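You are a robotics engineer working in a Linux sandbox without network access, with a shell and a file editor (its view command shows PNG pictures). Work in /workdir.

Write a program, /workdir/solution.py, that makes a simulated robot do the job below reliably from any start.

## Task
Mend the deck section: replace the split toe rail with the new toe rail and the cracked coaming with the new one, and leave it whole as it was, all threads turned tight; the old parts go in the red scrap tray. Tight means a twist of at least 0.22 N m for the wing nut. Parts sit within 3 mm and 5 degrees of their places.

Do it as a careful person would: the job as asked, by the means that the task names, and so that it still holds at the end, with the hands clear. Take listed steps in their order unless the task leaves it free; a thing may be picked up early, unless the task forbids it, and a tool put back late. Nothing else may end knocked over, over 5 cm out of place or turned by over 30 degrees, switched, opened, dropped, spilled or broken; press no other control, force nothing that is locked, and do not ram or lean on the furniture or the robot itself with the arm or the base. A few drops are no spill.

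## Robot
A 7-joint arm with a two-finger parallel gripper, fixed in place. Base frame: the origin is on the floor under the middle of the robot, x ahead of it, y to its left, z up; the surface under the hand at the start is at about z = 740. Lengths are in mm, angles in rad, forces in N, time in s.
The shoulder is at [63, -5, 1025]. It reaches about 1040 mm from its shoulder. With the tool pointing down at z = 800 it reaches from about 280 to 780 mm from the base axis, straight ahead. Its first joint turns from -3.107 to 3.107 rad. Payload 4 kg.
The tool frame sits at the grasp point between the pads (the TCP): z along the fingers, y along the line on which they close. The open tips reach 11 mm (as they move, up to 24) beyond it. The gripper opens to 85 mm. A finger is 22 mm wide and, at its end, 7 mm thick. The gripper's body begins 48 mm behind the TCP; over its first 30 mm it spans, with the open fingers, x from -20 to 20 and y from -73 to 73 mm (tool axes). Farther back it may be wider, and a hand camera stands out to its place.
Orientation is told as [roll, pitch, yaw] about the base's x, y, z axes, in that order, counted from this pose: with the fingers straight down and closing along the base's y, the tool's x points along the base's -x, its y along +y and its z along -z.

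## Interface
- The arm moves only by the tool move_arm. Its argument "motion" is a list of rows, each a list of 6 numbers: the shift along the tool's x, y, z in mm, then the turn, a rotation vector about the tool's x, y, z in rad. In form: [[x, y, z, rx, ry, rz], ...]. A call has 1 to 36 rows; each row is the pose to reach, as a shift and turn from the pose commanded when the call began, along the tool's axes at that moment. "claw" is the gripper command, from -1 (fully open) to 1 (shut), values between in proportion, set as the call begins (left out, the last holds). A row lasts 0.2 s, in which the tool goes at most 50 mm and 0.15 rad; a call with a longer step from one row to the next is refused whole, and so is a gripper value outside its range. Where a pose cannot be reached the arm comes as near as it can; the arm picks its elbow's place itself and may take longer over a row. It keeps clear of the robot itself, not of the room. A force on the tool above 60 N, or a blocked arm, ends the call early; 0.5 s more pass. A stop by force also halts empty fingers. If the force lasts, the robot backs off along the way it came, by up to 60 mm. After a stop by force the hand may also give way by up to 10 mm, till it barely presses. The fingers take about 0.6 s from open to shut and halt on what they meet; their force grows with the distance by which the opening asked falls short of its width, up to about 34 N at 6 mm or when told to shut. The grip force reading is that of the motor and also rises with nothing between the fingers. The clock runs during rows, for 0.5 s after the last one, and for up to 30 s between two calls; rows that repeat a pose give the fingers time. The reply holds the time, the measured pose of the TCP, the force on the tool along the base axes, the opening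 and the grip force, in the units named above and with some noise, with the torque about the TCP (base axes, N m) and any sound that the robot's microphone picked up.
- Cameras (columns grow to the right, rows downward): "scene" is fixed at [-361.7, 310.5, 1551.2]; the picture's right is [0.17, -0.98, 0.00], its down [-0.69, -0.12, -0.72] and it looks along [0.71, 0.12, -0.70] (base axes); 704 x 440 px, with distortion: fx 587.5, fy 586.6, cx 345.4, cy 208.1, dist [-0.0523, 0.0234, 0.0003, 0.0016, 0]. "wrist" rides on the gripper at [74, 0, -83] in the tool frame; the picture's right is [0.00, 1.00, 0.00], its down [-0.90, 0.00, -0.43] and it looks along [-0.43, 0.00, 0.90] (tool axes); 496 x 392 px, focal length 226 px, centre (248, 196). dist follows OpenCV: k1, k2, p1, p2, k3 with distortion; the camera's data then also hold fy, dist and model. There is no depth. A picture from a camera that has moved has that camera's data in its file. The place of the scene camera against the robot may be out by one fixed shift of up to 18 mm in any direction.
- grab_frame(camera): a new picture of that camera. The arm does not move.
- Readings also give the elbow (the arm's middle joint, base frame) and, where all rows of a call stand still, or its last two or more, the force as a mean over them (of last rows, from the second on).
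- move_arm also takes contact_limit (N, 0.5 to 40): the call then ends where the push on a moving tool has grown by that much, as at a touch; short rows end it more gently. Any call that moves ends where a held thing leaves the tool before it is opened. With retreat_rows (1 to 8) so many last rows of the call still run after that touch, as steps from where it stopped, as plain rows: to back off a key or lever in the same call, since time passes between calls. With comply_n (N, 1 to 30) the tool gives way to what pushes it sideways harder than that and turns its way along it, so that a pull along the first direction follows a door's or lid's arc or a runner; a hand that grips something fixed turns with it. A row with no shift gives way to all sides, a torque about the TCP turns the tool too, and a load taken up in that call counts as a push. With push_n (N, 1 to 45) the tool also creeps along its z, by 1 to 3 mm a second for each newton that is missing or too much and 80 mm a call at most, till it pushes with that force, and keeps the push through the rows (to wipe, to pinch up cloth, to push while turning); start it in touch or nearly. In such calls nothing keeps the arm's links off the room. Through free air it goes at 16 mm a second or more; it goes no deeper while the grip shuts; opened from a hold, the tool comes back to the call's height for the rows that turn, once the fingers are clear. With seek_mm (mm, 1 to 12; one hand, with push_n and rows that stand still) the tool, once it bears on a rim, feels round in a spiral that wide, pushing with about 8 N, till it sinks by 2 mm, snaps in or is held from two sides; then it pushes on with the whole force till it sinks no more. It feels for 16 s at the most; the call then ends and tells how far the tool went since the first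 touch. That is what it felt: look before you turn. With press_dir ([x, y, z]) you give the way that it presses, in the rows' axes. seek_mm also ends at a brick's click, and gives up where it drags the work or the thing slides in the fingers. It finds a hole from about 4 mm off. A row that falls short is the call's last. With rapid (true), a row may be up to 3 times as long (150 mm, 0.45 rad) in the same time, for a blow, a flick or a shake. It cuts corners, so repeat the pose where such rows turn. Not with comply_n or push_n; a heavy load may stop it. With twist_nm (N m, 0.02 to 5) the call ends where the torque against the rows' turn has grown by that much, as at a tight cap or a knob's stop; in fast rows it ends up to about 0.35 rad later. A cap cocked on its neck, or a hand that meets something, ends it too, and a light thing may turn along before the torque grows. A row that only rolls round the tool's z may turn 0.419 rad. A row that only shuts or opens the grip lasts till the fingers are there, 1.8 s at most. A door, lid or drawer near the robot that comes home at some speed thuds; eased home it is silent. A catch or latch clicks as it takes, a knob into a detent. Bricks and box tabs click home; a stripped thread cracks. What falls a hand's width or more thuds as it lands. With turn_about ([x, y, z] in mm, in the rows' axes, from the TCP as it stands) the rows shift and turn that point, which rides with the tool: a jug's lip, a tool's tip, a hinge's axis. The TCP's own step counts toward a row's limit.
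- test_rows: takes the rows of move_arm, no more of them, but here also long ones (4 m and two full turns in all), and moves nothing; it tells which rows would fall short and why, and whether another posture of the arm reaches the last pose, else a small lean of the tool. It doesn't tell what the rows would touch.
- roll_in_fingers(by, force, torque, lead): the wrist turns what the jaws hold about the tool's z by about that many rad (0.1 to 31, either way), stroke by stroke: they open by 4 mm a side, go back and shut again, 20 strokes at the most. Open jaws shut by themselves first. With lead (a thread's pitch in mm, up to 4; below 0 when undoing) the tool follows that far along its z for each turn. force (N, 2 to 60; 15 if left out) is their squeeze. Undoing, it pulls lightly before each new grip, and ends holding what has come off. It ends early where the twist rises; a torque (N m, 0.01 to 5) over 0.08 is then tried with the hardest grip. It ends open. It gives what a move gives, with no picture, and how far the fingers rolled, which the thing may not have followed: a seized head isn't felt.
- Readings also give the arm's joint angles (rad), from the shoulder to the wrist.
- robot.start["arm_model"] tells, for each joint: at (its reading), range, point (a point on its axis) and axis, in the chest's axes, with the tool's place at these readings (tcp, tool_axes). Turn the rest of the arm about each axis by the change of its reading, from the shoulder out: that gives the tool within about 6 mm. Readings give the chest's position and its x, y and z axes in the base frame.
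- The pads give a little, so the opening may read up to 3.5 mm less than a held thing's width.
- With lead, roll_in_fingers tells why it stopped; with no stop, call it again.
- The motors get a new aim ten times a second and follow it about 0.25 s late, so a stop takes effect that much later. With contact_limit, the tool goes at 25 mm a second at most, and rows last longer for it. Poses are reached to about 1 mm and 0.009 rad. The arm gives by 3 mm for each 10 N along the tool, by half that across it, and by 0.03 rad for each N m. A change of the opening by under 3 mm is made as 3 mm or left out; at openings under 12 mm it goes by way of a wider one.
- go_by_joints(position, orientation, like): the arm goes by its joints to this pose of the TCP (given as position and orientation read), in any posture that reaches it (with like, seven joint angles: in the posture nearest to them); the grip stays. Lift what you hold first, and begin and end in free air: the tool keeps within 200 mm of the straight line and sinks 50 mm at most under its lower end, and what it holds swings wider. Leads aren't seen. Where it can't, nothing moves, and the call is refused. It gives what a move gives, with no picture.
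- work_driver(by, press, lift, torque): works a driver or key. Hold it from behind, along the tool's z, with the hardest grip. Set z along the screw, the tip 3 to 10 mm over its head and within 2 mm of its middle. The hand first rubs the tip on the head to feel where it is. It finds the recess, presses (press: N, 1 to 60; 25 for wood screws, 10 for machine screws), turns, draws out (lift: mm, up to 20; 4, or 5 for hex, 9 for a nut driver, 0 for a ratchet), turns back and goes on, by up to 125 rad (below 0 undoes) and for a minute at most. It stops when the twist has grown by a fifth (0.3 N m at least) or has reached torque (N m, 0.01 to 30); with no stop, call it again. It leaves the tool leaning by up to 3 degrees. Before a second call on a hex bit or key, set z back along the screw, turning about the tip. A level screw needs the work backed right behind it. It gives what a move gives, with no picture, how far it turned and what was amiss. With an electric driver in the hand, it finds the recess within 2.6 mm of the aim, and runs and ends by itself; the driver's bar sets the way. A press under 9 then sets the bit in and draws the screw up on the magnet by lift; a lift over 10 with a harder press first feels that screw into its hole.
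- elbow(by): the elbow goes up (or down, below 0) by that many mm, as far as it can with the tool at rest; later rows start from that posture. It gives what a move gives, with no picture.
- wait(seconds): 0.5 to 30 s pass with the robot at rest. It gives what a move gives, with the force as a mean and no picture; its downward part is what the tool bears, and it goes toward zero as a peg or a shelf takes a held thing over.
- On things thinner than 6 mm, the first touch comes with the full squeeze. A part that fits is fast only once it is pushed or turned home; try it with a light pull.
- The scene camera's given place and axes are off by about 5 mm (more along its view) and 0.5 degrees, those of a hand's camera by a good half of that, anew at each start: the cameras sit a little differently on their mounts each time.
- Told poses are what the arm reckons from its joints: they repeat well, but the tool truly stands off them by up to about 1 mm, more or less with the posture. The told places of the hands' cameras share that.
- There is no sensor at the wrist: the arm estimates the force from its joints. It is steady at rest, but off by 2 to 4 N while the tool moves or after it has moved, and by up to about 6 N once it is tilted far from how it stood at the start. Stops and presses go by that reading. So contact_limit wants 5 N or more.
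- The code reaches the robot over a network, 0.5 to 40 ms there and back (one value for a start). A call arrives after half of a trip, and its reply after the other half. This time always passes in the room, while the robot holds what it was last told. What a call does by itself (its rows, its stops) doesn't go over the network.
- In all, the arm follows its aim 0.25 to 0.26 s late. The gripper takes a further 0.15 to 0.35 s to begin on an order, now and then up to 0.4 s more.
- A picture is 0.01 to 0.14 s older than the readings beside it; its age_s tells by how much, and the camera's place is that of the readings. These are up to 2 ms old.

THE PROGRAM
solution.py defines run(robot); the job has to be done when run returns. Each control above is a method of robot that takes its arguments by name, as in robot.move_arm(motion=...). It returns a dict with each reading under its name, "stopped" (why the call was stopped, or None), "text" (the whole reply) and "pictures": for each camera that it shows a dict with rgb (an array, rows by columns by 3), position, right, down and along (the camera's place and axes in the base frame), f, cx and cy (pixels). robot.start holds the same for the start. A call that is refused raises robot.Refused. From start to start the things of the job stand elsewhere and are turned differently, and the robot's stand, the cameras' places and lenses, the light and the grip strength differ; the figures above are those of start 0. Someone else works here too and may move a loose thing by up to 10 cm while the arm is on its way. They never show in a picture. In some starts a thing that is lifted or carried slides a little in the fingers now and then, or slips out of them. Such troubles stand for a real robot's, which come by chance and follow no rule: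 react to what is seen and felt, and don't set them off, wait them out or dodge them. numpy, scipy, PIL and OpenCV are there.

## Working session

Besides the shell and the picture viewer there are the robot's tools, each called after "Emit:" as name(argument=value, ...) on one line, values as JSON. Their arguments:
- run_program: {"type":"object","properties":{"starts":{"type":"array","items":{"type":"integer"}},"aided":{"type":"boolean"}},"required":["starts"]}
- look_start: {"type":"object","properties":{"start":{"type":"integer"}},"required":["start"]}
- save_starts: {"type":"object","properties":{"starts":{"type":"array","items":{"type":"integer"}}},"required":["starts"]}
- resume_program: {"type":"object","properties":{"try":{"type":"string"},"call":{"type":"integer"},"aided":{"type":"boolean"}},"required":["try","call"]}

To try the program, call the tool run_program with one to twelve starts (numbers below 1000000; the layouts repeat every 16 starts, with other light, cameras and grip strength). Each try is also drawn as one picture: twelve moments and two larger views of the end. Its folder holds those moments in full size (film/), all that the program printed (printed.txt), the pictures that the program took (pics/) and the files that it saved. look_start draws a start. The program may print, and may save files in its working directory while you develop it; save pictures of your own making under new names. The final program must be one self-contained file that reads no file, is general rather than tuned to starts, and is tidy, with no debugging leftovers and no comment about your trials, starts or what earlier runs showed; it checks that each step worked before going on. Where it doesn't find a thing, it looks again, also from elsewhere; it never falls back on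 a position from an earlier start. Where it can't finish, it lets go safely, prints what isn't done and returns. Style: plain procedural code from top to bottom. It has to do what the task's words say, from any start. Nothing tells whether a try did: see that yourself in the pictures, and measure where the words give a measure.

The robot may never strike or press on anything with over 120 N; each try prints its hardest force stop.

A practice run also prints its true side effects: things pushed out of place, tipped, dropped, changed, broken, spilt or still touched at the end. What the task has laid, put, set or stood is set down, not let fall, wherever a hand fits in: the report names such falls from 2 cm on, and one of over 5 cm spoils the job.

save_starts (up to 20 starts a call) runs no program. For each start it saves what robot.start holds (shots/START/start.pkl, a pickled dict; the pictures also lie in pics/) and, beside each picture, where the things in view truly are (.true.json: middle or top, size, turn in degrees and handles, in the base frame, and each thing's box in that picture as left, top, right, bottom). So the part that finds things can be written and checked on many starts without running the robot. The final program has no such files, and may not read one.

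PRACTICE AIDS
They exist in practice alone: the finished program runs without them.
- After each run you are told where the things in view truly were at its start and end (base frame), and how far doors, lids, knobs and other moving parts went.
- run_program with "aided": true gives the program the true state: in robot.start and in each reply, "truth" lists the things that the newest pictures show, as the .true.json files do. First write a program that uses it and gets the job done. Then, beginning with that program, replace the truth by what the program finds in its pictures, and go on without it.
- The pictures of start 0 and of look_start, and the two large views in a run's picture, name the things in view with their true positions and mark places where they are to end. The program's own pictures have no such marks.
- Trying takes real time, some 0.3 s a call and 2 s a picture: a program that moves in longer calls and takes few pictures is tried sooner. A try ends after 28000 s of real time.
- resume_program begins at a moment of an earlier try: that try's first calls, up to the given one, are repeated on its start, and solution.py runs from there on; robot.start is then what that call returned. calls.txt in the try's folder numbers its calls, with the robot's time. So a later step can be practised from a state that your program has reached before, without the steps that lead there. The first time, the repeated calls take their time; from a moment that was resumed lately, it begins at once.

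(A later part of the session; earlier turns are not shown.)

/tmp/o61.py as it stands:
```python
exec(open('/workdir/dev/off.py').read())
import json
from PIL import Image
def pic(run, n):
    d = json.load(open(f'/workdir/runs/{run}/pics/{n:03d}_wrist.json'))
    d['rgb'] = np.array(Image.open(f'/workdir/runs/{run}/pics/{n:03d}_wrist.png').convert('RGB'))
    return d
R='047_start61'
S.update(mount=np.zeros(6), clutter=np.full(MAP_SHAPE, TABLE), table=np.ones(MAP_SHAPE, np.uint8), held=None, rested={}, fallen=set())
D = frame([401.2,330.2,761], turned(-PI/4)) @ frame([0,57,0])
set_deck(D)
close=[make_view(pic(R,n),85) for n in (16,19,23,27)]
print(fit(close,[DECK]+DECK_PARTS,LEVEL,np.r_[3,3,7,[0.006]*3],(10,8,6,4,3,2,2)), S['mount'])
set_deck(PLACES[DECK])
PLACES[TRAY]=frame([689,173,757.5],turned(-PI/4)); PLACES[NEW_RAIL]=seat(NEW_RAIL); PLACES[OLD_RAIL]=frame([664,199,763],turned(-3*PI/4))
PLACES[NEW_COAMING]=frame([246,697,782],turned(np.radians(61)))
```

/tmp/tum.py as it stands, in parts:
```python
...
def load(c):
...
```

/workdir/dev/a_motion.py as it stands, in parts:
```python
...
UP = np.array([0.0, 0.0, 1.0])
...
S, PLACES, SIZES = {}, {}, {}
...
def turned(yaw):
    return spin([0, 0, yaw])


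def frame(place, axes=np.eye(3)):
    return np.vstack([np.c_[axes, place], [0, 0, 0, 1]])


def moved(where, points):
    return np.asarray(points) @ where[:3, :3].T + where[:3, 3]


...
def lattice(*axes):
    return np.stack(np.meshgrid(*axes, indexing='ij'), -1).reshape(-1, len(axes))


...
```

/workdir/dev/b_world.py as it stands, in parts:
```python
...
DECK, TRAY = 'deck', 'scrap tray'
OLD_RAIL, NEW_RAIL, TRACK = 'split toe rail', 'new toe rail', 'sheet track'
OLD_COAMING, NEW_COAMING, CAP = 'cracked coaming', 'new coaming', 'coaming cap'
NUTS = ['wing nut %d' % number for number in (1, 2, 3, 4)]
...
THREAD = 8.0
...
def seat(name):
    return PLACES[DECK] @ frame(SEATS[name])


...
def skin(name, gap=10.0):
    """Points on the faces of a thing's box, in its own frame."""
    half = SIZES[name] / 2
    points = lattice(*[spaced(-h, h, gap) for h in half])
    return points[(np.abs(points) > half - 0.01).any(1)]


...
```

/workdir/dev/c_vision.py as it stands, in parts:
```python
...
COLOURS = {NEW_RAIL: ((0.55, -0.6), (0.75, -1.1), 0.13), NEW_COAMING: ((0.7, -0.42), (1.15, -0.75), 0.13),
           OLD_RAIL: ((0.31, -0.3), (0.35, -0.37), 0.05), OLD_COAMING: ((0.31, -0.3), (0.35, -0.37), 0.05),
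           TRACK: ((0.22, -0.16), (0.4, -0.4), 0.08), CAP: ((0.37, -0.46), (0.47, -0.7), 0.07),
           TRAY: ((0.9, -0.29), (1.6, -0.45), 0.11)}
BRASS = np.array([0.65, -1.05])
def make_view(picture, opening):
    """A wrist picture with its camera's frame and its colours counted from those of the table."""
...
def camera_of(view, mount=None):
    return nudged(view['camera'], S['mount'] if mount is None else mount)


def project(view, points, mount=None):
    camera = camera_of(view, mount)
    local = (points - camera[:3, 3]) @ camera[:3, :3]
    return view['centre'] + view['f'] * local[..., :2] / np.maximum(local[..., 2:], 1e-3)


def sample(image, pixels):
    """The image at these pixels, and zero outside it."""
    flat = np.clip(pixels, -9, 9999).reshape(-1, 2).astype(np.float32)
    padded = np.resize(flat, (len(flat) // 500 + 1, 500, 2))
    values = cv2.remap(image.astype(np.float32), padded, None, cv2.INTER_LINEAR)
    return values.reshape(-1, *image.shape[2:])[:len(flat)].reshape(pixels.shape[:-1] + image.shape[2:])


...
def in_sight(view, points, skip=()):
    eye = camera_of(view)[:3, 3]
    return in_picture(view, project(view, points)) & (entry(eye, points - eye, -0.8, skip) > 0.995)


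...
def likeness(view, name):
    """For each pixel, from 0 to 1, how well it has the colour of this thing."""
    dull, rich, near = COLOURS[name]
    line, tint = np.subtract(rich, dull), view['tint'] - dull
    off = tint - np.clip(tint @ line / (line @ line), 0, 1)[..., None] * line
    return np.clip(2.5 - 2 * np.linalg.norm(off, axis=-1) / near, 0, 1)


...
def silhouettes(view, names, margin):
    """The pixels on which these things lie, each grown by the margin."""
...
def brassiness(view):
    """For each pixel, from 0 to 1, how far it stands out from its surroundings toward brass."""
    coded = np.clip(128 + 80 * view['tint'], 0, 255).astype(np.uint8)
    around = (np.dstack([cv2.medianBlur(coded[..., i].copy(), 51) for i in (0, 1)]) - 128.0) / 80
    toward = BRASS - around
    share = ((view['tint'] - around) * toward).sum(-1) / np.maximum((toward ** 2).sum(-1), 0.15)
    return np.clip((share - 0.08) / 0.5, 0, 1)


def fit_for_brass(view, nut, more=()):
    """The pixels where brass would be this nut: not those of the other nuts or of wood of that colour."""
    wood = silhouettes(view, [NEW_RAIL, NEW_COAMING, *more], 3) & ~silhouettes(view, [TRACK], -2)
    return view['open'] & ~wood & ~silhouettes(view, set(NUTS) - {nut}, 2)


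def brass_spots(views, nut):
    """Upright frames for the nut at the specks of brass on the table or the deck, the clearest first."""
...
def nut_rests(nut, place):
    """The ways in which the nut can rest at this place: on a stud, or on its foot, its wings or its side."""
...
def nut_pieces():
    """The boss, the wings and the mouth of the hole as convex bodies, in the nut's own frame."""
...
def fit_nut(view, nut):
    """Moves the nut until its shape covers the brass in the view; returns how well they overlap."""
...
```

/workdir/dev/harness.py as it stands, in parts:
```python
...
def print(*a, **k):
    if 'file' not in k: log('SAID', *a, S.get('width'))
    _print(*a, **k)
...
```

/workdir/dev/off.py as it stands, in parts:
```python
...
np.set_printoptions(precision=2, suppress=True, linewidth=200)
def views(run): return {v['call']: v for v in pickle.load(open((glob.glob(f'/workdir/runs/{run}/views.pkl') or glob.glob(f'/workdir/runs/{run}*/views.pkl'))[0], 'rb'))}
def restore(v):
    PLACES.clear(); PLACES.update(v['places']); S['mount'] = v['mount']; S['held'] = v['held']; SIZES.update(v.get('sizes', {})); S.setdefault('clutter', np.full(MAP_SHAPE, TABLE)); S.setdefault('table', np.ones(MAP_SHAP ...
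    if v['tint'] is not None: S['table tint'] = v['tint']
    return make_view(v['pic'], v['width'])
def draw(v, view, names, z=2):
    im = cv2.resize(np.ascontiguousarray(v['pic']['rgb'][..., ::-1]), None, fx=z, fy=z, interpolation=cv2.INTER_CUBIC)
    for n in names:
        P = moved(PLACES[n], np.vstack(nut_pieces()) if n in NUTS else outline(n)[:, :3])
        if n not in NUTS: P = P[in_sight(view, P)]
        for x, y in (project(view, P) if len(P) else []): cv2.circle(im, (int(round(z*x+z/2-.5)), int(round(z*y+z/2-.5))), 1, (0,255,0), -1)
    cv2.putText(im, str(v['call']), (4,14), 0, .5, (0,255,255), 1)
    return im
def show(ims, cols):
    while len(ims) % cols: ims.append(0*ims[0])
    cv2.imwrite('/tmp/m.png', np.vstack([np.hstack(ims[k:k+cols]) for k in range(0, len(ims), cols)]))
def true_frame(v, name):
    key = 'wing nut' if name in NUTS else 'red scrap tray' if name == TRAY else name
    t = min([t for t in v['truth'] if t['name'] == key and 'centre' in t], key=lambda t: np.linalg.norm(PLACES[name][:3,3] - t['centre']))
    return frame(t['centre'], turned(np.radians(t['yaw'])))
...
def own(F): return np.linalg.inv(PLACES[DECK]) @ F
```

View /tmp/m.png

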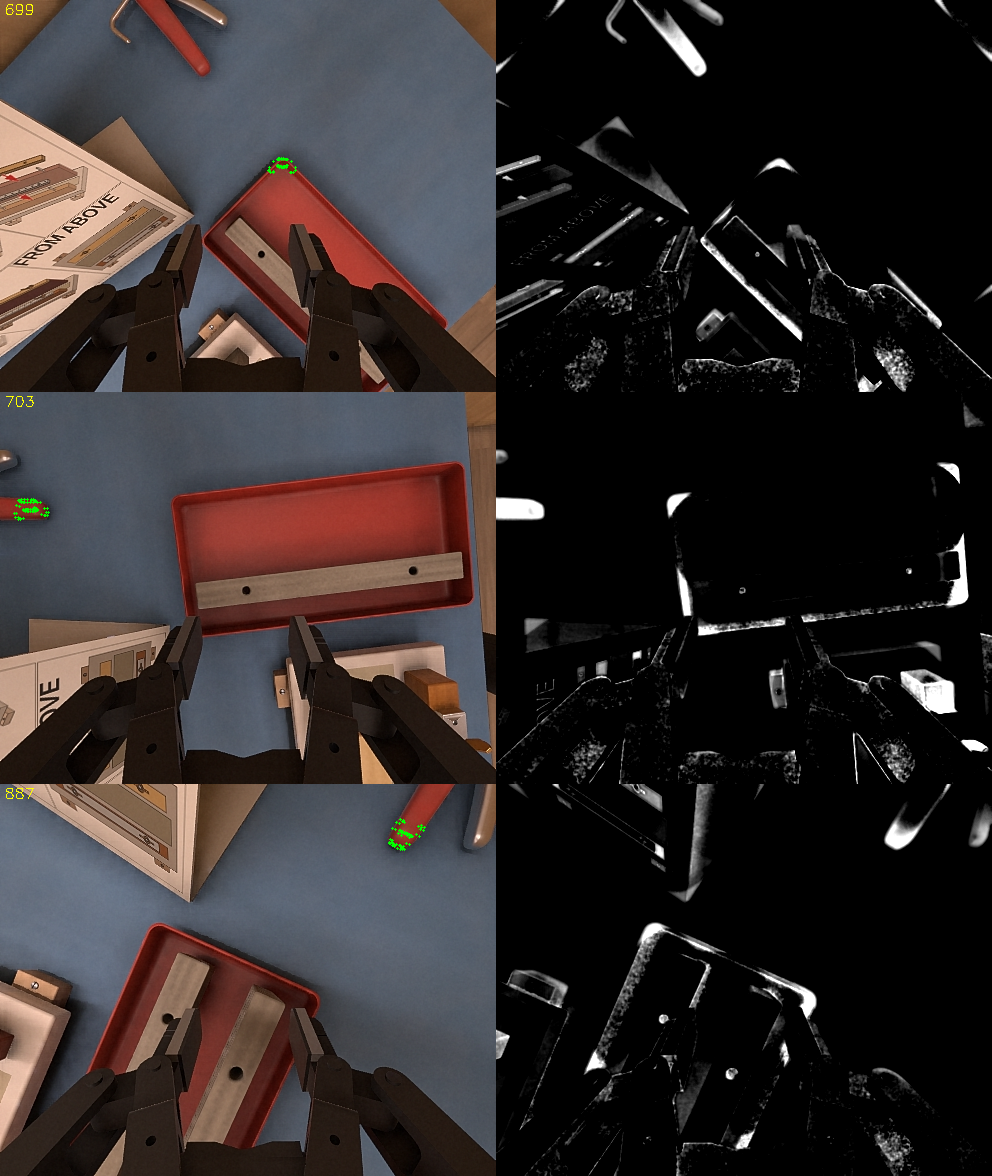

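```bash
cd /workdir && df -h . | tail -1 && cat > /tmp/ds.py <<'E'
exec(open('/workdir/dev/off.py').read())
# dataset of views with a nut close by
import os
out=[]
for f in sorted(glob.glob('/workdir/runs/0[2-4]*/views.pkl')):
    run=f.split('/')[-2]
    if int(run[:3])<21: continue
    try: vs=pickle.load(open(f,'rb'))
    except Exception: continue
    log=open(f.replace('views.pkl','log.txt'),errors='ignore').read()
    import re
    calls={}
    for m in re.finditer(r'(\d+) +\d+ +fit_nut (wing nut \d) q ([\d.]+) at \[(.*?)\] yaw (\S+) up (\S+)',log):
        calls.setdefault(int(m[1]),[]).append((m[2],float(m[3]),np.array(m[4].split(),float),float(m[6])))
    for v in vs:
        if v['call'] in calls and v['truth']:
            v['run']=run; v['fits']=calls[v['call']]; out.append(v)
print(len(out)); pickle.dump(out,open('/tmp/nutviews.pkl','wb'))
import collections; print(collections.Counter(v['run'][:3] for v in out))
E
python /tmp/ds.py; ls -la /tmp/nutviews.pkl; free -g
```

```text
/dev/vda        252G   15G   67G  18% /
1141
Counter({'024': 376, '035': 161, '021': 93, '027': 72, '036': 64, '023': 61, '037': 57, '026': 54, '025': 46, '041': 39, '030': 34, '029': 29, '048': 24, '032': 17, '031': 12, '028': 2})
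-rw-r--r-- 1 agent agent 668850584 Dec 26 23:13 /tmp/nutviews.pkl
               total        used        free      shared  buff/cache   available
Mem:               3           0           1           0           2           3
Swap:              0           0           0
```

```bash
cd /workdir && cat > /tmp/tints.py <<'E'
exec(open('/workdir/dev/off.py').read())
V=pickle.load(open('/tmp/nutviews.pkl','rb'))
import collections
rows=collections.defaultdict(list); tray=collections.defaultdict(list)
for v in V:
    view=restore(v)
    for t in v['truth']:
        if t['name']=='wing nut' and t.get('tilt',9)==0:
            F=frame(t['centre'],turned(np.radians(t['yaw'])))
            d=np.linalg.norm(camera_of(view)[:3,3]-F[:3,3])
            if d>230 or not in_sight(view,F[None,:3,3]+12*UP,NUTS)[0]: continue
            sh=np.zeros(view['open'].shape,np.uint8)
            for piece,mark in zip(nut_pieces(),(1,1,1,0)):
                cv2.fillConvexPoly(sh,cv2.convexHull(np.rint(project(view,moved(F,piece))).astype(np.int32)),mark)
            sh=cv2.erode(sh,np.ones((3,3)))>0
            rows[v['run'].split('_')[1]].append(view['tint'][sh&view['open']])
im=np.zeros((600,700,3),np.uint8)
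def px(t): return np.c_[100+t[:,0]*300,100-t[:,1]*300].astype(int).clip(0,[699,599])
H=np.zeros((600,700))
for k,r in rows.items():
    t=np.vstack(r); p=px(t); np.add.at(H,(p[:,1],p[:,0]),1/len(t))
    m=t[:,0]>0.4
    print(k,len(t),np.median(t,0),np.percentile(-t[m,1]/t[m,0],[2,10,50,90]))
H=cv2.GaussianBlur(H,(0,0),2); im[...,1]=np.uint8(255*(H/H.max())**.4)
for n,(a,b,_) in COLOURS.items():
    p=px(np.array([a,b])); cv2.line(im,tuple(map(int,p[0])),tuple(map(int,p[1])),(0,0,255),2); cv2.putText(im,n,tuple(map(int,p[1])),0,.4,(255,255,255))
cv2.circle(im,(100,100),4,(255,0,0),-1)
cv2.imwrite('/tmp/m.png',im)
E
python /tmp/tints.py
```

```text
start10 4818 [ 0.5 -0.7] [0.87 1.09 1.43 1.61]
start11 6461 [ 0.49 -0.68] [0.57 0.94 1.41 1.63]
start12 3481 [ 0.48 -0.69] [0.91 1.14 1.43 1.67]
start13 4406 [ 0.49 -0.71] [1.08 1.27 1.51 1.75]
start14 6817 [ 0.5  -0.65] [0.76 0.97 1.32 1.54]
start15 8627 [ 0.56 -0.83] [1.   1.26 1.54 1.72]
start6 3311 [ 0.52 -0.72] [0.78 1.06 1.39 1.58]
start7 3139 [ 0.47 -0.63] [0.95 1.15 1.43 1.68]
start8 7727 [ 0.5  -0.67] [0.86 1.08 1.38 1.57]
start9 62262 [ 0.61 -0.91] [1.03 1.33 1.58 1.87]
start0 19944 [ 0.5  -0.71] [0.98 1.21 1.47 1.68]
start5 12937 [ 0.6  -0.89] [1.23 1.31 1.52 1.85]
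start23 2332 [ 0.54 -0.73] [0.88 1.05 1.38 1.64]
start28 7921 [ 0.51 -0.72] [0.83 1.1  1.46 1.73]
start1 3214 [ 0.51 -0.71] [0.89 1.08 1.39 1.58]
start2 2971 [ 0.5  -0.69] [0.9  1.12 1.41 1.69]
start20 2186 [ 0.48 -0.67] [0.82 1.07 1.38 1.61]
start22 5157 [ 0.51 -0.72] [0.89 1.14 1.45 1.69]
start31 5703 [ 0.56 -0.81] [0.95 1.2  1.5  1.76]
start32 1398 [ 0.48 -0.67] [0.89 1.13 1.37 1.52]
start35 24874 [ 0.57 -0.8 ] [0.95 1.19 1.51 1.69]
start39 2220 [ 0.49 -0.64] [0.94 1.1  1.33 1.59]
start41 1660 [ 0.48 -0.67] [0.87 1.07 1.38 1.55]
start44 1273 [ 0.49 -0.67] [0.95 1.14 1.38 1.5 ]
start47 3157 [ 0.51 -0.67] [0.94 1.11 1.34 1.59]
start48 11995 [ 0.53 -0.77] [0.83 1.09 1.47 1.75]
start49 10986 [ 0.5 -0.7] [0.85 1.08 1.36 1.61]
start50 8232 [ 0.54 -0.76] [0.85 1.1  1.49 1.72]
start51 9831 [ 0.49 -0.66] [0.77 1.01 1.39 1.63]
start52 8342 [ 0.46 -0.61] [0.75 1.   1.4  1.61]
start53 4598 [ 0.55 -0.8 ] [0.9  1.15 1.5  1.79]
start54 6494 [ 0.57 -0.83] [0.94 1.19 1.54 1.73]
start55 14459 [ 0.52 -0.73] [0.92 1.17 1.46 1.8 ]
start56 5032 [ 0.5  -0.71] [1.04 1.22 1.41 1.69]
start57 9726 [ 0.44 -0.63] [0.97 1.18 1.44 1.71]
start58 11126 [ 0.44 -0.62] [0.84 1.11 1.5  1.71]
start61 2727 [ 0.48 -0.67] [0.93 1.14 1.43 1.68]
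start64 5406 [ 0.56 -0.82] [0.94 1.22 1.53 1.84]
```

View /tmp/m.png

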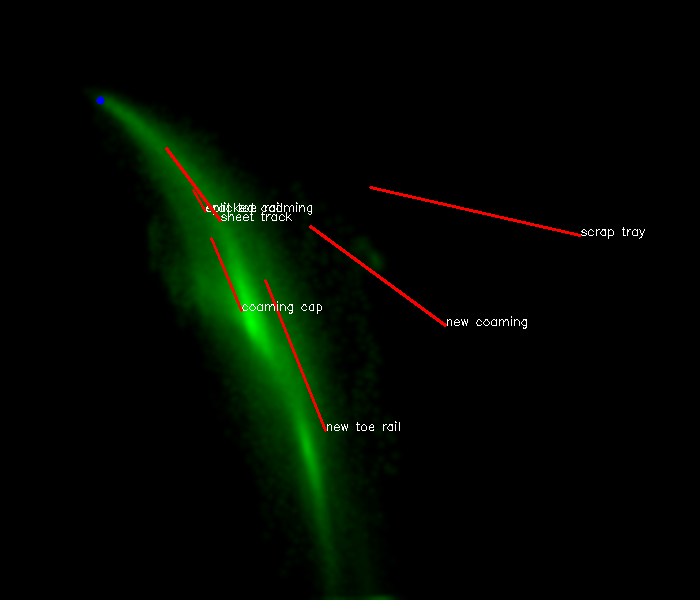

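```bash
cd /workdir && cat > /tmp/studs.py <<'E'
exec(open('/workdir/dev/off.py').read())
# score of "nut on stud" in all stored close views, by whether one truly is there
exec(open('/tmp/newnut.py').read())
res=[]
for f in sorted(glob.glob('/workdir/runs/035*/views.pkl'))+sorted(glob.glob('/workdir/runs/048*/views.pkl')):
    for v in pickle.load(open(f,'rb')):
        if DECK not in v['places'] or not v['truth'] or v['held'] or v['call']<30: continue
        view=restore(v)
        for nut in NUTS:
            s=seat(nut); strip=TRACK if nut in NUTS[:2] else CAP
            d=np.linalg.norm(camera_of(view)[:3,3]-s[:3,3])
            if d>260 or np.abs(PLACES[strip]-seat(strip))[:3,3].max()>4: continue
            if not in_sight(view,moved(s,lattice([-20,20],[-20,20],[15])),NUTS).all(): continue
            there=any(t['name']=='wing nut' and np.linalg.norm(s[:3,3]-t['centre'])<12 for t in v['truth'])
            for o in NUTS:
                if o in PLACES and np.linalg.norm(PLACES[o][:3,3]-s[:3,3])<15: PLACES.pop(o)
            PLACES[nut]=s@frame(THREAD*UP)
            res.append((there,strip,round(float(fit_nut(view,nut)),2),f.split('/')[-2],v['call'],int(d)))
            PLACES.update(v['places'])
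for there in (True,False):
    for strip in (TRACK,CAP):
        r=sorted(x[2:] for x in res if x[:2]==(there,strip))
        print(there,strip,len(r),np.percentile([x[0] for x in r],[0,10,50,90,100]) if r else '', (r[:3] if there else r[-3:]))
E
cat > /tmp/newnut.py <<'E'
_b=brassiness
def brassiness(view):
    red, blue = np.moveaxis(view['tint'], -1, 0)
    return _b(view) * np.clip((0.5 - red - 0.33 * blue) / 0.1, 0, 1)
E
time python /tmp/studs.py
```

```text
True sheet track 26 [0.52 0.59 0.67 0.72 0.73] [(0.52, '035_start52', 643, 250), (0.58, '035_start52', 594, 214), (0.58, '035_start58', 660, 253)]
True coaming cap 13 [0.63 0.65 0.69 0.74 0.75] [(0.63, '035_start35', 279, 250), (0.64, '035_start48', 229, 231), (0.67, '035_start35', 273, 194)]
False sheet track 4 [0.   0.   0.   0.01 0.01] [(0.0, '035_start35', 437, 246), (0.0, '035_start50', 183, 122), (0.01, '035_start35', 397, 248)]
False coaming cap 3 [0.   0.   0.   0.01 0.01] [(0.0, '035_start49', 680, 236), (0.0, '035_start50', 576, 121), (0.01, '035_start57', 576, 125)]
real	0m20.498s
user	0m19.465s
sys	0m0.948s
```

```bash
cd /workdir && python - <<'E'
exec(open('/workdir/dev/off.py').read())
V=views('048_start61'); ims=[]
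for c in (256,260,265,268):
    v=V[c]; view=restore(v); PLACES[TRACK]=true_frame(v,TRACK)
    P=moved(PLACES[TRACK], skin(TRACK)*[.97,.6,1]); P=P[in_sight(view,P)]; px=project(view,P)
    print(c, S['table tint'], np.median(sample(view['tint'],px),0), np.median(sample(view['image']**2,px),0), sample(likeness(view,TRACK),px).mean())
    ims+= [draw(v,view,[],1), np.uint8(255*likeness(view,TRACK))[...,None].repeat(3,2)]
show(ims,4)
E
```

```text
256 [-0.1   0.13] [ 0.18 -0.2 ] [254.25 235.66 219.48] 0.96403635
260 [-0.08  0.12] [ 0.1  -0.19] [253.97 246.12 231.1 ] 0.37351796
265 [-0.1   0.13] [ 0.12 -0.2 ] [254.37 250.92 233.72] 0.14363515
268 [-0.09  0.13] [ 0.17 -0.2 ] [253.5  231.11 214.91] 0.5922946
```

View /tmp/m.png

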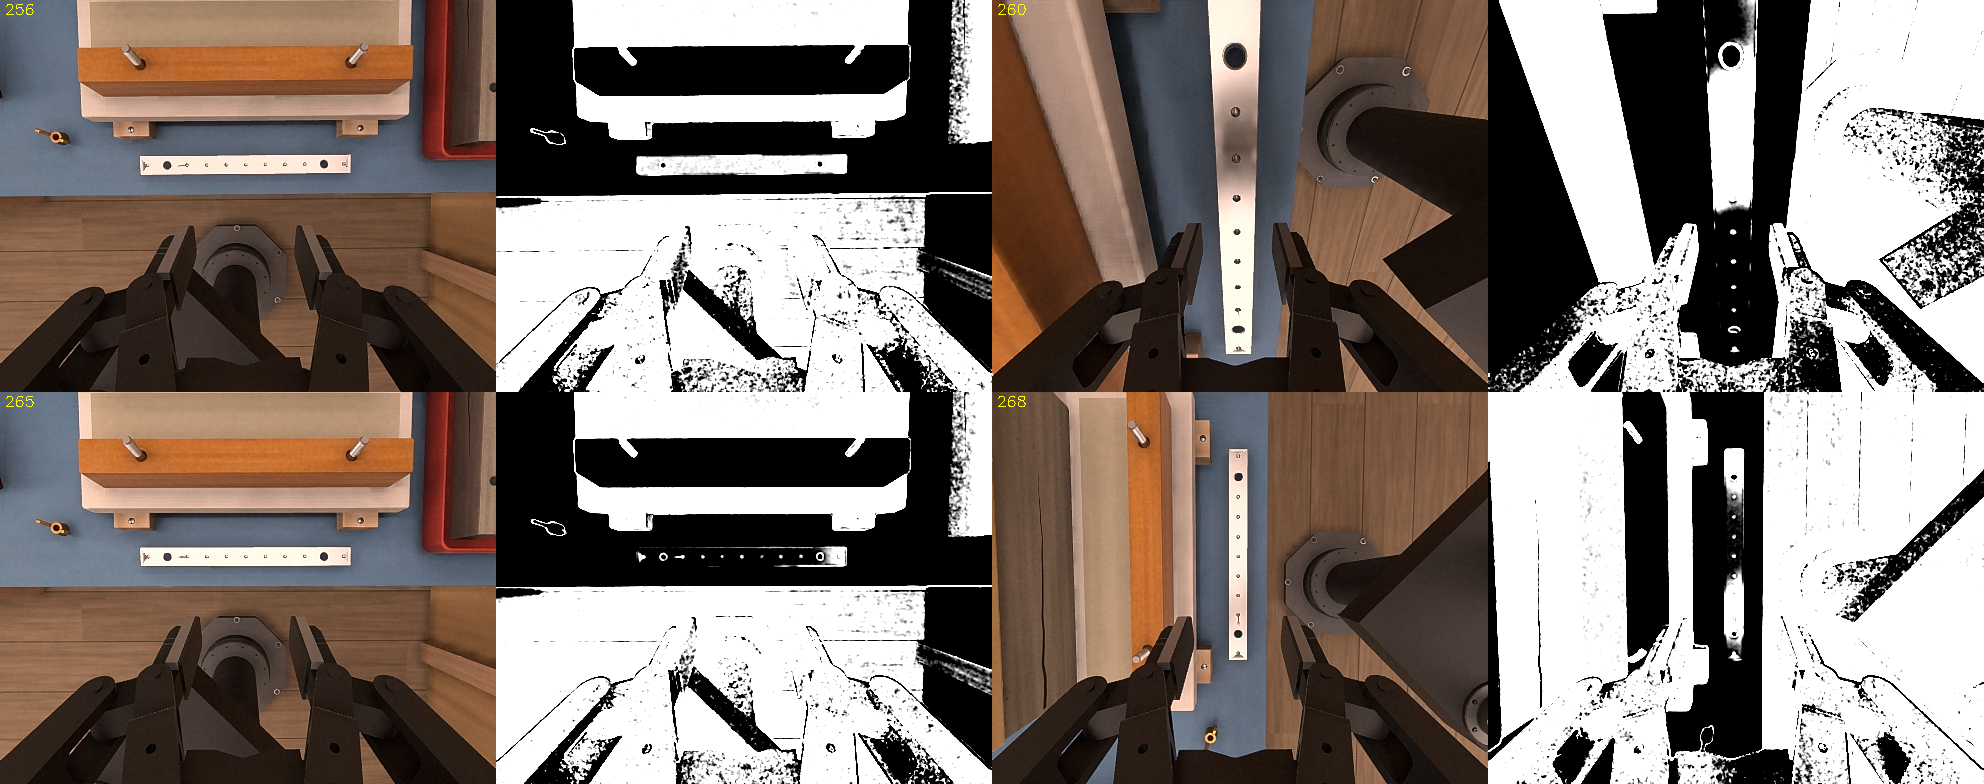

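```bash
cd /workdir && cp dev/c_vision.py /tmp/c_old.py && python - <<'E'
p='dev/c_vision.py'; s=open(p).read()
def sub(a,b):
    global s
    assert s.count(a)==1,(a,s.count(a)); s=s.replace(a,b)
sub('''    """For each pixel, from 0 to 1, how well it has the colour of this thing."""''','''    """For each pixel, from 0 to 1, how well it has the colour of this thing; glare counts for the metal track."""''')
sub('''    return np.clip(2.5 - 2 * np.linalg.norm(off, axis=-1) / near, 0, 1)
''','''    glare = (view['image'].min(-1) ** 2 > 195) & (name == TRACK)
    return np.clip(2.5 - 2 * np.linalg.norm(off, axis=-1) / near, glare, 1)
''')
sub('''    """For each pixel, from 0 to 1, how far it stands out from its surroundings toward brass."""''','''    """For each pixel, from 0 to 1, how far it stands out from its surroundings toward brass and not toward red."""''')
sub('''    toward = BRASS - around
''','''    cap = silhouettes(view, [CAP], 1) & (likeness(view, CAP) > 0.5)
    if cap.any():
        around[cv2.dilate(np.uint8(cap), np.ones((3, 3))) > 0] = np.median(view['tint'][cap], axis=0)
    toward = BRASS - around
''')
sub('''    return np.clip((share - 0.08) / 0.5, 0, 1)
''','''    return np.clip((share - 0.08) / 0.5, 0, 1) * np.clip(5 - view['tint'] @ [10, 3.3], 0, 1)
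''')
open(p,'w').write(s)
E
cat > /tmp/nb.py <<'E'
exec(open('/workdir/dev/off.py').read())
import sys
if sys.argv[1]=='old': exec(open('/tmp/c_old.py').read())
V=pickle.load(open('/tmp/nutviews.pkl','rb'))
res=[]; seen=set()
for i,v in enumerate(V):
    for nut,q0,at,up in v['fits'][:2]:
        key=(v['run'],tuple(np.round(at/6)),v['call']//(30 if v['run'][:3] in('024','023') else 1))
        if key in seen or DECK not in v['places']: continue
        seen.add(key)
        view=restore(v); place=moved(PLACES[DECK],at)
        ts=[np.array(t['centre']) for t in v['truth'] if t['name']=='wing nut']
        e0=min([np.linalg.norm(t-place) for t in ts],default=999)
        if e0<15 and q0>.74 and i%4: continue
        PLACES[nut]=nut_rests(nut,place)[0][0]
        q=float(fit_nut(view,nut)); e=min([np.linalg.norm(t-PLACES[nut][:3,3]) for t in ts],default=999)
        res.append((i,v['run'],v['call'],nut,q,e,e0,at))
pickle.dump(res,open(f'/tmp/nb_{sys.argv[1]}.pkl','wb'))
E
(time python /tmp/nb.py old) 2>&1 | grep real & (sleep 1; python /tmp/nb.py new); wait
cat > /tmp/nbs.py <<'E'
import pickle,numpy as np
A,B=[pickle.load(open(f'/tmp/nb_{k}.pkl','rb')) for k in ('old','new')]
for R in (A,B):
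    print('true ',np.histogram([r[4] for r in R if r[5]<10],np.arange(0,1.01,.05))[0], np.mean([r[5] for r in R if r[6]<10]))
    print('false',np.histogram([r[4] for r in R if r[5]>25],np.arange(0,1.01,.05))[0])
for a,b in sorted(zip(A,B),key=lambda p:p[1][4]-p[0][4]):
    if a[5]<10 and b[4]-a[4]<-0.05: print('worse',a[:4],round(a[4],2),round(b[4],2),a[7])
for a,b in zip(A,B):
    if b[5]>25 and b[4]>.45: print('false',a[:4],round(a[4],2),round(b[4],2),a[7])
    if b[6]<10 and b[4]<.6: print('weak',a[:4],round(a[4],2),round(b[4],2),a[7])
E
python /tmp/nbs.py
```

```text
real	7m9.592s
true  [  0   0   0   1   7   1   0   0   0   0   1   5  17  17  67 116  83  12
   0   0] 1.6066245098703265
false [ 77  10  19  18  81 108  76  30  12  15   2   0   0   0   0   0   0   0
   0   0]
true  [  0   0   0   1   7   1   0   0   0   1  10   8  12  21  73 121  62  12
   0   0] 1.6233324155221176
false [196   5  17  18  58  69  56  24   2   2   1   0   0   0   0   0   0   0
   0   0]
worse (710, '029_start22', 282, 'wing nut 1') 0.83 0.44 [ 25.2 173.2 -10.5]
worse (532, '025_start16', 125, 'wing nut 1') 0.79 0.54 [196.1  26.2 -14. ]
worse (536, '025_start16', 143, 'wing nut 1') 0.78 0.55 [196.   26.2 -10.5]
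worse (540, '025_start16', 162, 'wing nut 1') 0.76 0.55 [196.1  26.  -10.5]
worse (533, '025_start16', 129, 'wing nut 1') 0.59 0.48 [190.9  25.  -10.5]
worse (539, '025_start16', 156, 'wing nut 1') 0.6 0.51 [190.9  24.9 -10.5]
worse (535, '025_start16', 138, 'wing nut 1') 0.61 0.52 [190.5  24.7 -10.5]
worse (101, '023_start5', 126, 'wing nut 1') 0.69 0.6 [ 2.1 80.2 31.5]
worse (541, '025_start16', 166, 'wing nut 1') 0.59 0.51 [190.7  25.  -10.5]
worse (537, '025_start16', 147, 'wing nut 1') 0.6 0.53 [191.1  25.2 -10.5]
worse (46, '021_start6', 275, 'wing nut 1') 0.79 0.72 [178.7 150.1 -10.5]
worse (672, '027_start22', 688, 'wing nut 3') 0.75 0.7 [-210.5  137.6  -10.5]
weak (101, '023_start5', 126, 'wing nut 1') 0.69 0.6 [ 2.1 80.2 31.5]
weak (273, '024_start9', 467, 'wing nut 2') 0.21 0.21 [-238.1  -31.1   24. ]
false (331, '024_start9', 782, 'wing nut 2') 0.47 0.47 [ 20.  432.4 -10.5]
false (361, '024_start9', 940, 'wing nut 2') 0.47 0.5 [ 48.4 349.6 -14. ]
false (368, '024_start9', 978, 'wing nut 2') 0.53 0.48 [ 38.2 336.7 -10.5]
weak (531, '025_start16', 115, 'wing nut 1') 0.57 0.54 [193.2  30.9 -14. ]
weak (532, '025_start16', 125, 'wing nut 1') 0.79 0.54 [196.1  26.2 -14. ]
weak (533, '025_start16', 129, 'wing nut 1') 0.59 0.48 [190.9  25.  -10.5]
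weak (535, '025_start16', 138, 'wing nut 1') 0.61 0.52 [190.5  24.7 -10.5]
weak (536, '025_start16', 143, 'wing nut 1') 0.78 0.55 [196.   26.2 -10.5]
weak (537, '025_start16', 147, 'wing nut 1') 0.6 0.53 [191.1  25.2 -10.5]
weak (539, '025_start16', 156, 'wing nut 1') 0.6 0.51 [190.9  24.9 -10.5]
weak (540, '025_start16', 162, 'wing nut 1') 0.76 0.55 [196.1  26.  -10.5]
weak (541, '025_start16', 166, 'wing nut 1') 0.59 0.51 [190.7  25.  -10.5]
weak (558, '025_start28', 119, 'wing nut 1') 0.59 0.57 [-56.6 -24.5  31.5]
weak (782, '032_start35', 171, 'wing nut 2') 0.61 0.6 [-100.3  -55.8   87.5]
weak (784, '032_start35', 188, 'wing nut 2') 0.61 0.59 [-100.   -55.9   87.5]
weak (786, '032_start35', 207, 'wing nut 2') 0.61 0.6 [-99.5 -56.6  87.5]
weak (790, '032_start35', 243, 'wing nut 2') 0.6 0.58 [-100.5  -55.8   87.5]
```

```bash
cd /workdir && cat > /tmp/nv.py <<'E'
exec(open('/workdir/dev/off.py').read())
V=pickle.load(open('/tmp/nutviews.pkl','rb')); B={}
for r in pickle.load(open('/tmp/nb_new.pkl','rb')): B.setdefault(r[0],r)
ims=[]
for i in map(int,sys.argv[1:]):
    v=V[i]; view=restore(v); r=B[i]; nut=r[3]; place=moved(PLACES[DECK],r[7]); PLACES[nut]=nut_rests(nut,place)[0][0]
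    q=fit_nut(view,nut); print(i,q)
    im=draw(v,view,[],3); c=(project(view,place)*3).astype(int)
    b=cv2.resize(np.uint8(255*brassiness(view)),None,fx=3,fy=3)[...,None].repeat(3,2)
    b[...,0]=cv2.resize(np.uint8(150*~fit_for_brass(view,nut)),None,fx=3,fy=3)
    for j in (im,b):
        j=cv2.copyMakeBorder(j,150,150,150,150,0); ims.append(j[c[1]:c[1]+300,c[0]:c[0]+300])
show(ims,6)
E
python /tmp/nv.py 710 532 533 101 46 672 558 782 361
```

```text
710 0.44457394
532 0.5402234
533 0.47710308
101 0.5993323
46 0.7176706
672 0.69958186
558 0.5729912
782 0.5962949
361 0.50377804
```

View /tmp/m.png

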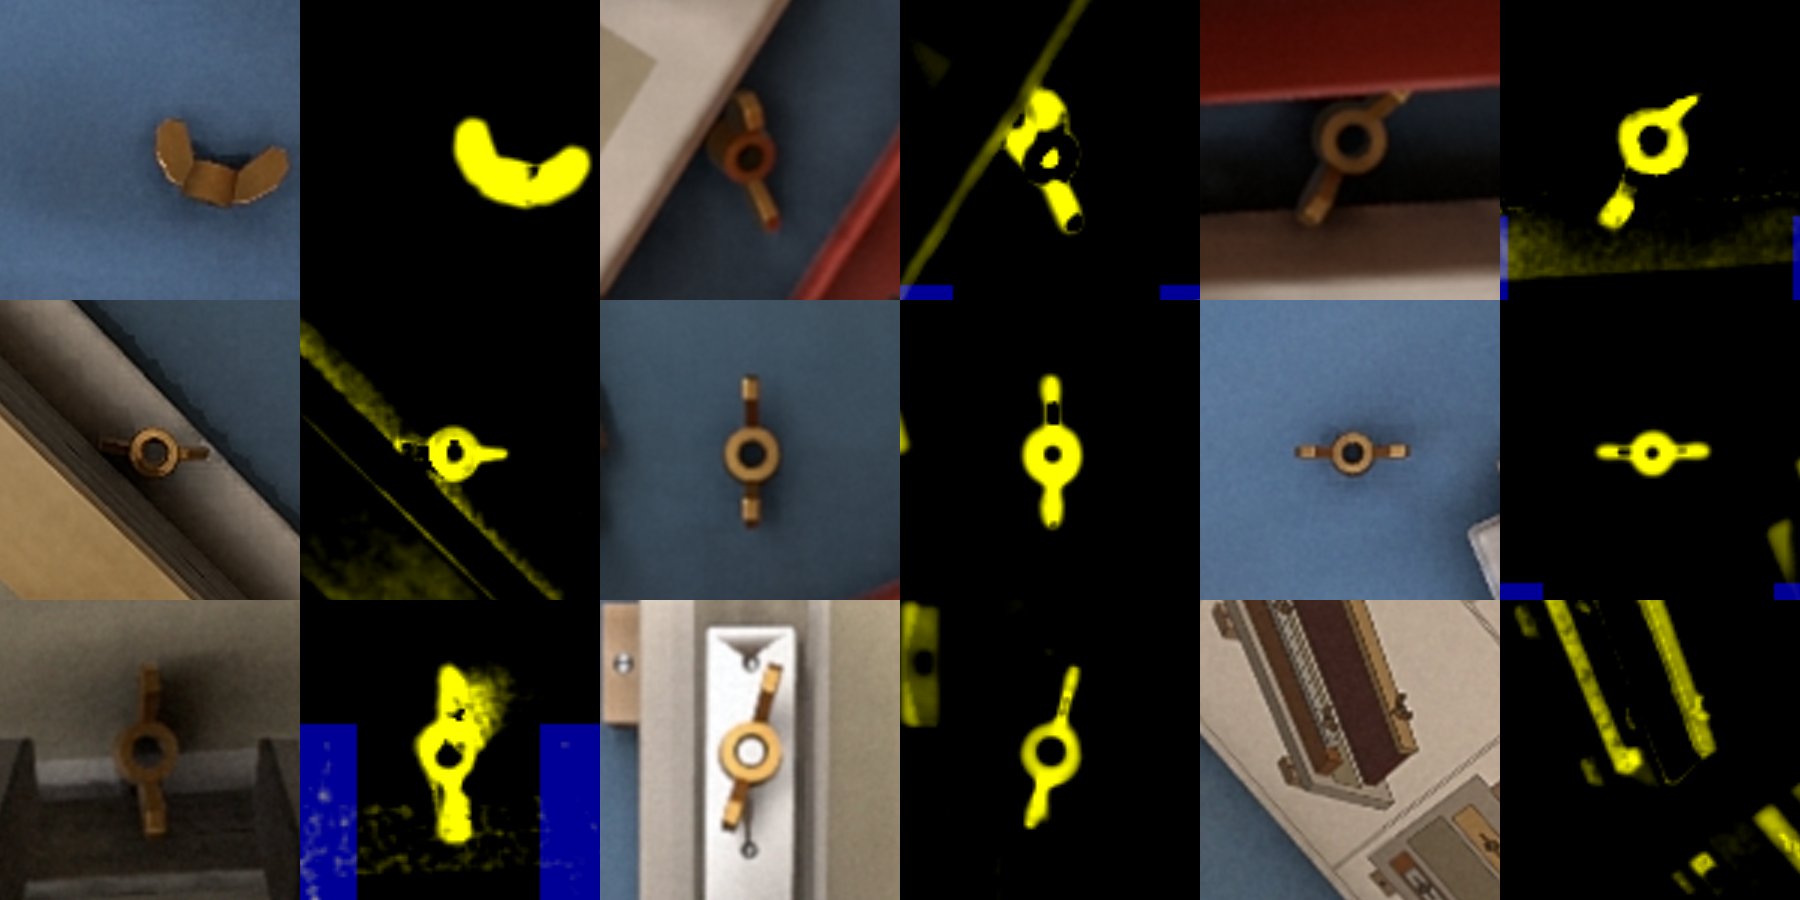

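```bash
cd /workdir && sed -i "s/ \* np.clip(5 - view\['tint'\] @ \[10, 3.3\], 0, 1)/ * np.clip(view['tint'] @ [-4.5, -10], 0, 1)/" dev/c_vision.py && python /tmp/nv.py 532 533 101 46 672 558 && python - <<'E'
exec(open('/tmp/o61.py').read())
ims=[]
nut=NUTS[3]; PLACES.pop(NUTS[2])
for n in (624,627,657,699,703,887,654,686):
    v=dict(pic=pic(R,n),call=n); view=make_view(v['pic'],50)
    PLACES.pop(nut,None); r=[]
    ffb=fit_for_brass
    fit_for_brass=lambda v,n,more=():ffb(v,n)
    sp=brass_spots([view],nut)[:6]; fit_for_brass=ffb
    for p in sp:
        PLACES[nut]=p; q=fit_nut(view,nut); r.append((round(float(q),2),own(PLACES[nut])[:3,3].round().tolist()))
    print(n,r)
    ims+= [np.uint8(255*brassiness(view))[...,None].repeat(3,2)]
show(ims,4)
E
```

```text
532 0.78631943
533 0.5858926
101 0.6853752
46 0.79526746
672 0.7551136
558 0.59476453
0.9853157121879589 [ 1.02 -1.32  1.35  0.    0.    0.  ]
624 [(0.71, [-212.0, 137.0, -10.0]), (0.49, [-100.0, 53.0, 136.0]), (0.3, [-136.0, 106.0, 12.0]), (0.22, [-144.0, 106.0, 12.0]), (0.19, [-165.0, 324.0, -10.0]), (0.1, [-165.0, -77.0, 32.0])]
627 [(0.64, [-99.0, 53.0, 136.0]), (0.55, [55.0, 341.0, -14.0]), (0.47, [-24.0, 394.0, -10.0]), (0.43, [-2.0, 360.0, -10.0]), (0.23, [-165.0, 321.0, -10.0]), (0.31, [-134.0, 107.0, 12.0])]
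657 [(0.55, [-213.0, 137.0, -10.0]), (0.61, [-98.0, 52.0, 136.0]), (0.25, [275.0, -86.0, 32.0]), (0.26, [-63.0, -324.0, -10.0]), (0.0, [-159.0, 338.0, -10.0]), (0.33, [137.0, -103.0, 12.0])]
699 [(0.32, [760.0, 85.0, -10.0]), (0.43, [150.0, 103.0, -10.0]), (0.3, [194.0, 622.0, -10.0]), (0.42, [485.0, 444.0, -10.0]), (0.24, [761.0, 207.0, -10.0]), (0.23, [342.0, 623.0, -10.0])]
703 [(0.24, [497.0, 442.0, -10.0]), (0.33, [149.0, 102.0, -10.0]), (0.17, [467.0, -196.0, -10.0])]
887 [(0.25, [191.0, 282.0, -10.0]), (0.4, [496.0, 440.0, -10.0]), (0.35, [163.0, 332.0, -10.0]), (0.26, [156.0, 97.0, -10.0]), (0.2, [363.0, 94.0, -6.0]), (0.33, [224.0, 323.0, -10.0])]
654 [(0.77, [-101.0, 53.0, 136.0]), (0.67, [-212.0, 138.0, -10.0]), (0.36, [-149.0, -102.0, -10.0]), (0.21, [-263.0, -202.0, -10.0]), (0.37, [-764.0, -165.0, -10.0]), (0.22, [-161.0, 324.0, -10.0])]
686 [(0.53, [52.0, 599.0, -10.0]), (0.53, [-458.0, 486.0, -10.0]), (0.4, [-756.0, 379.0, -10.0]), (0.59, [-99.0, 52.0, 136.0]), (0.46, [-490.0, 398.0, -10.0]), (0.46, [-213.0, 138.0, -10.0])]
```

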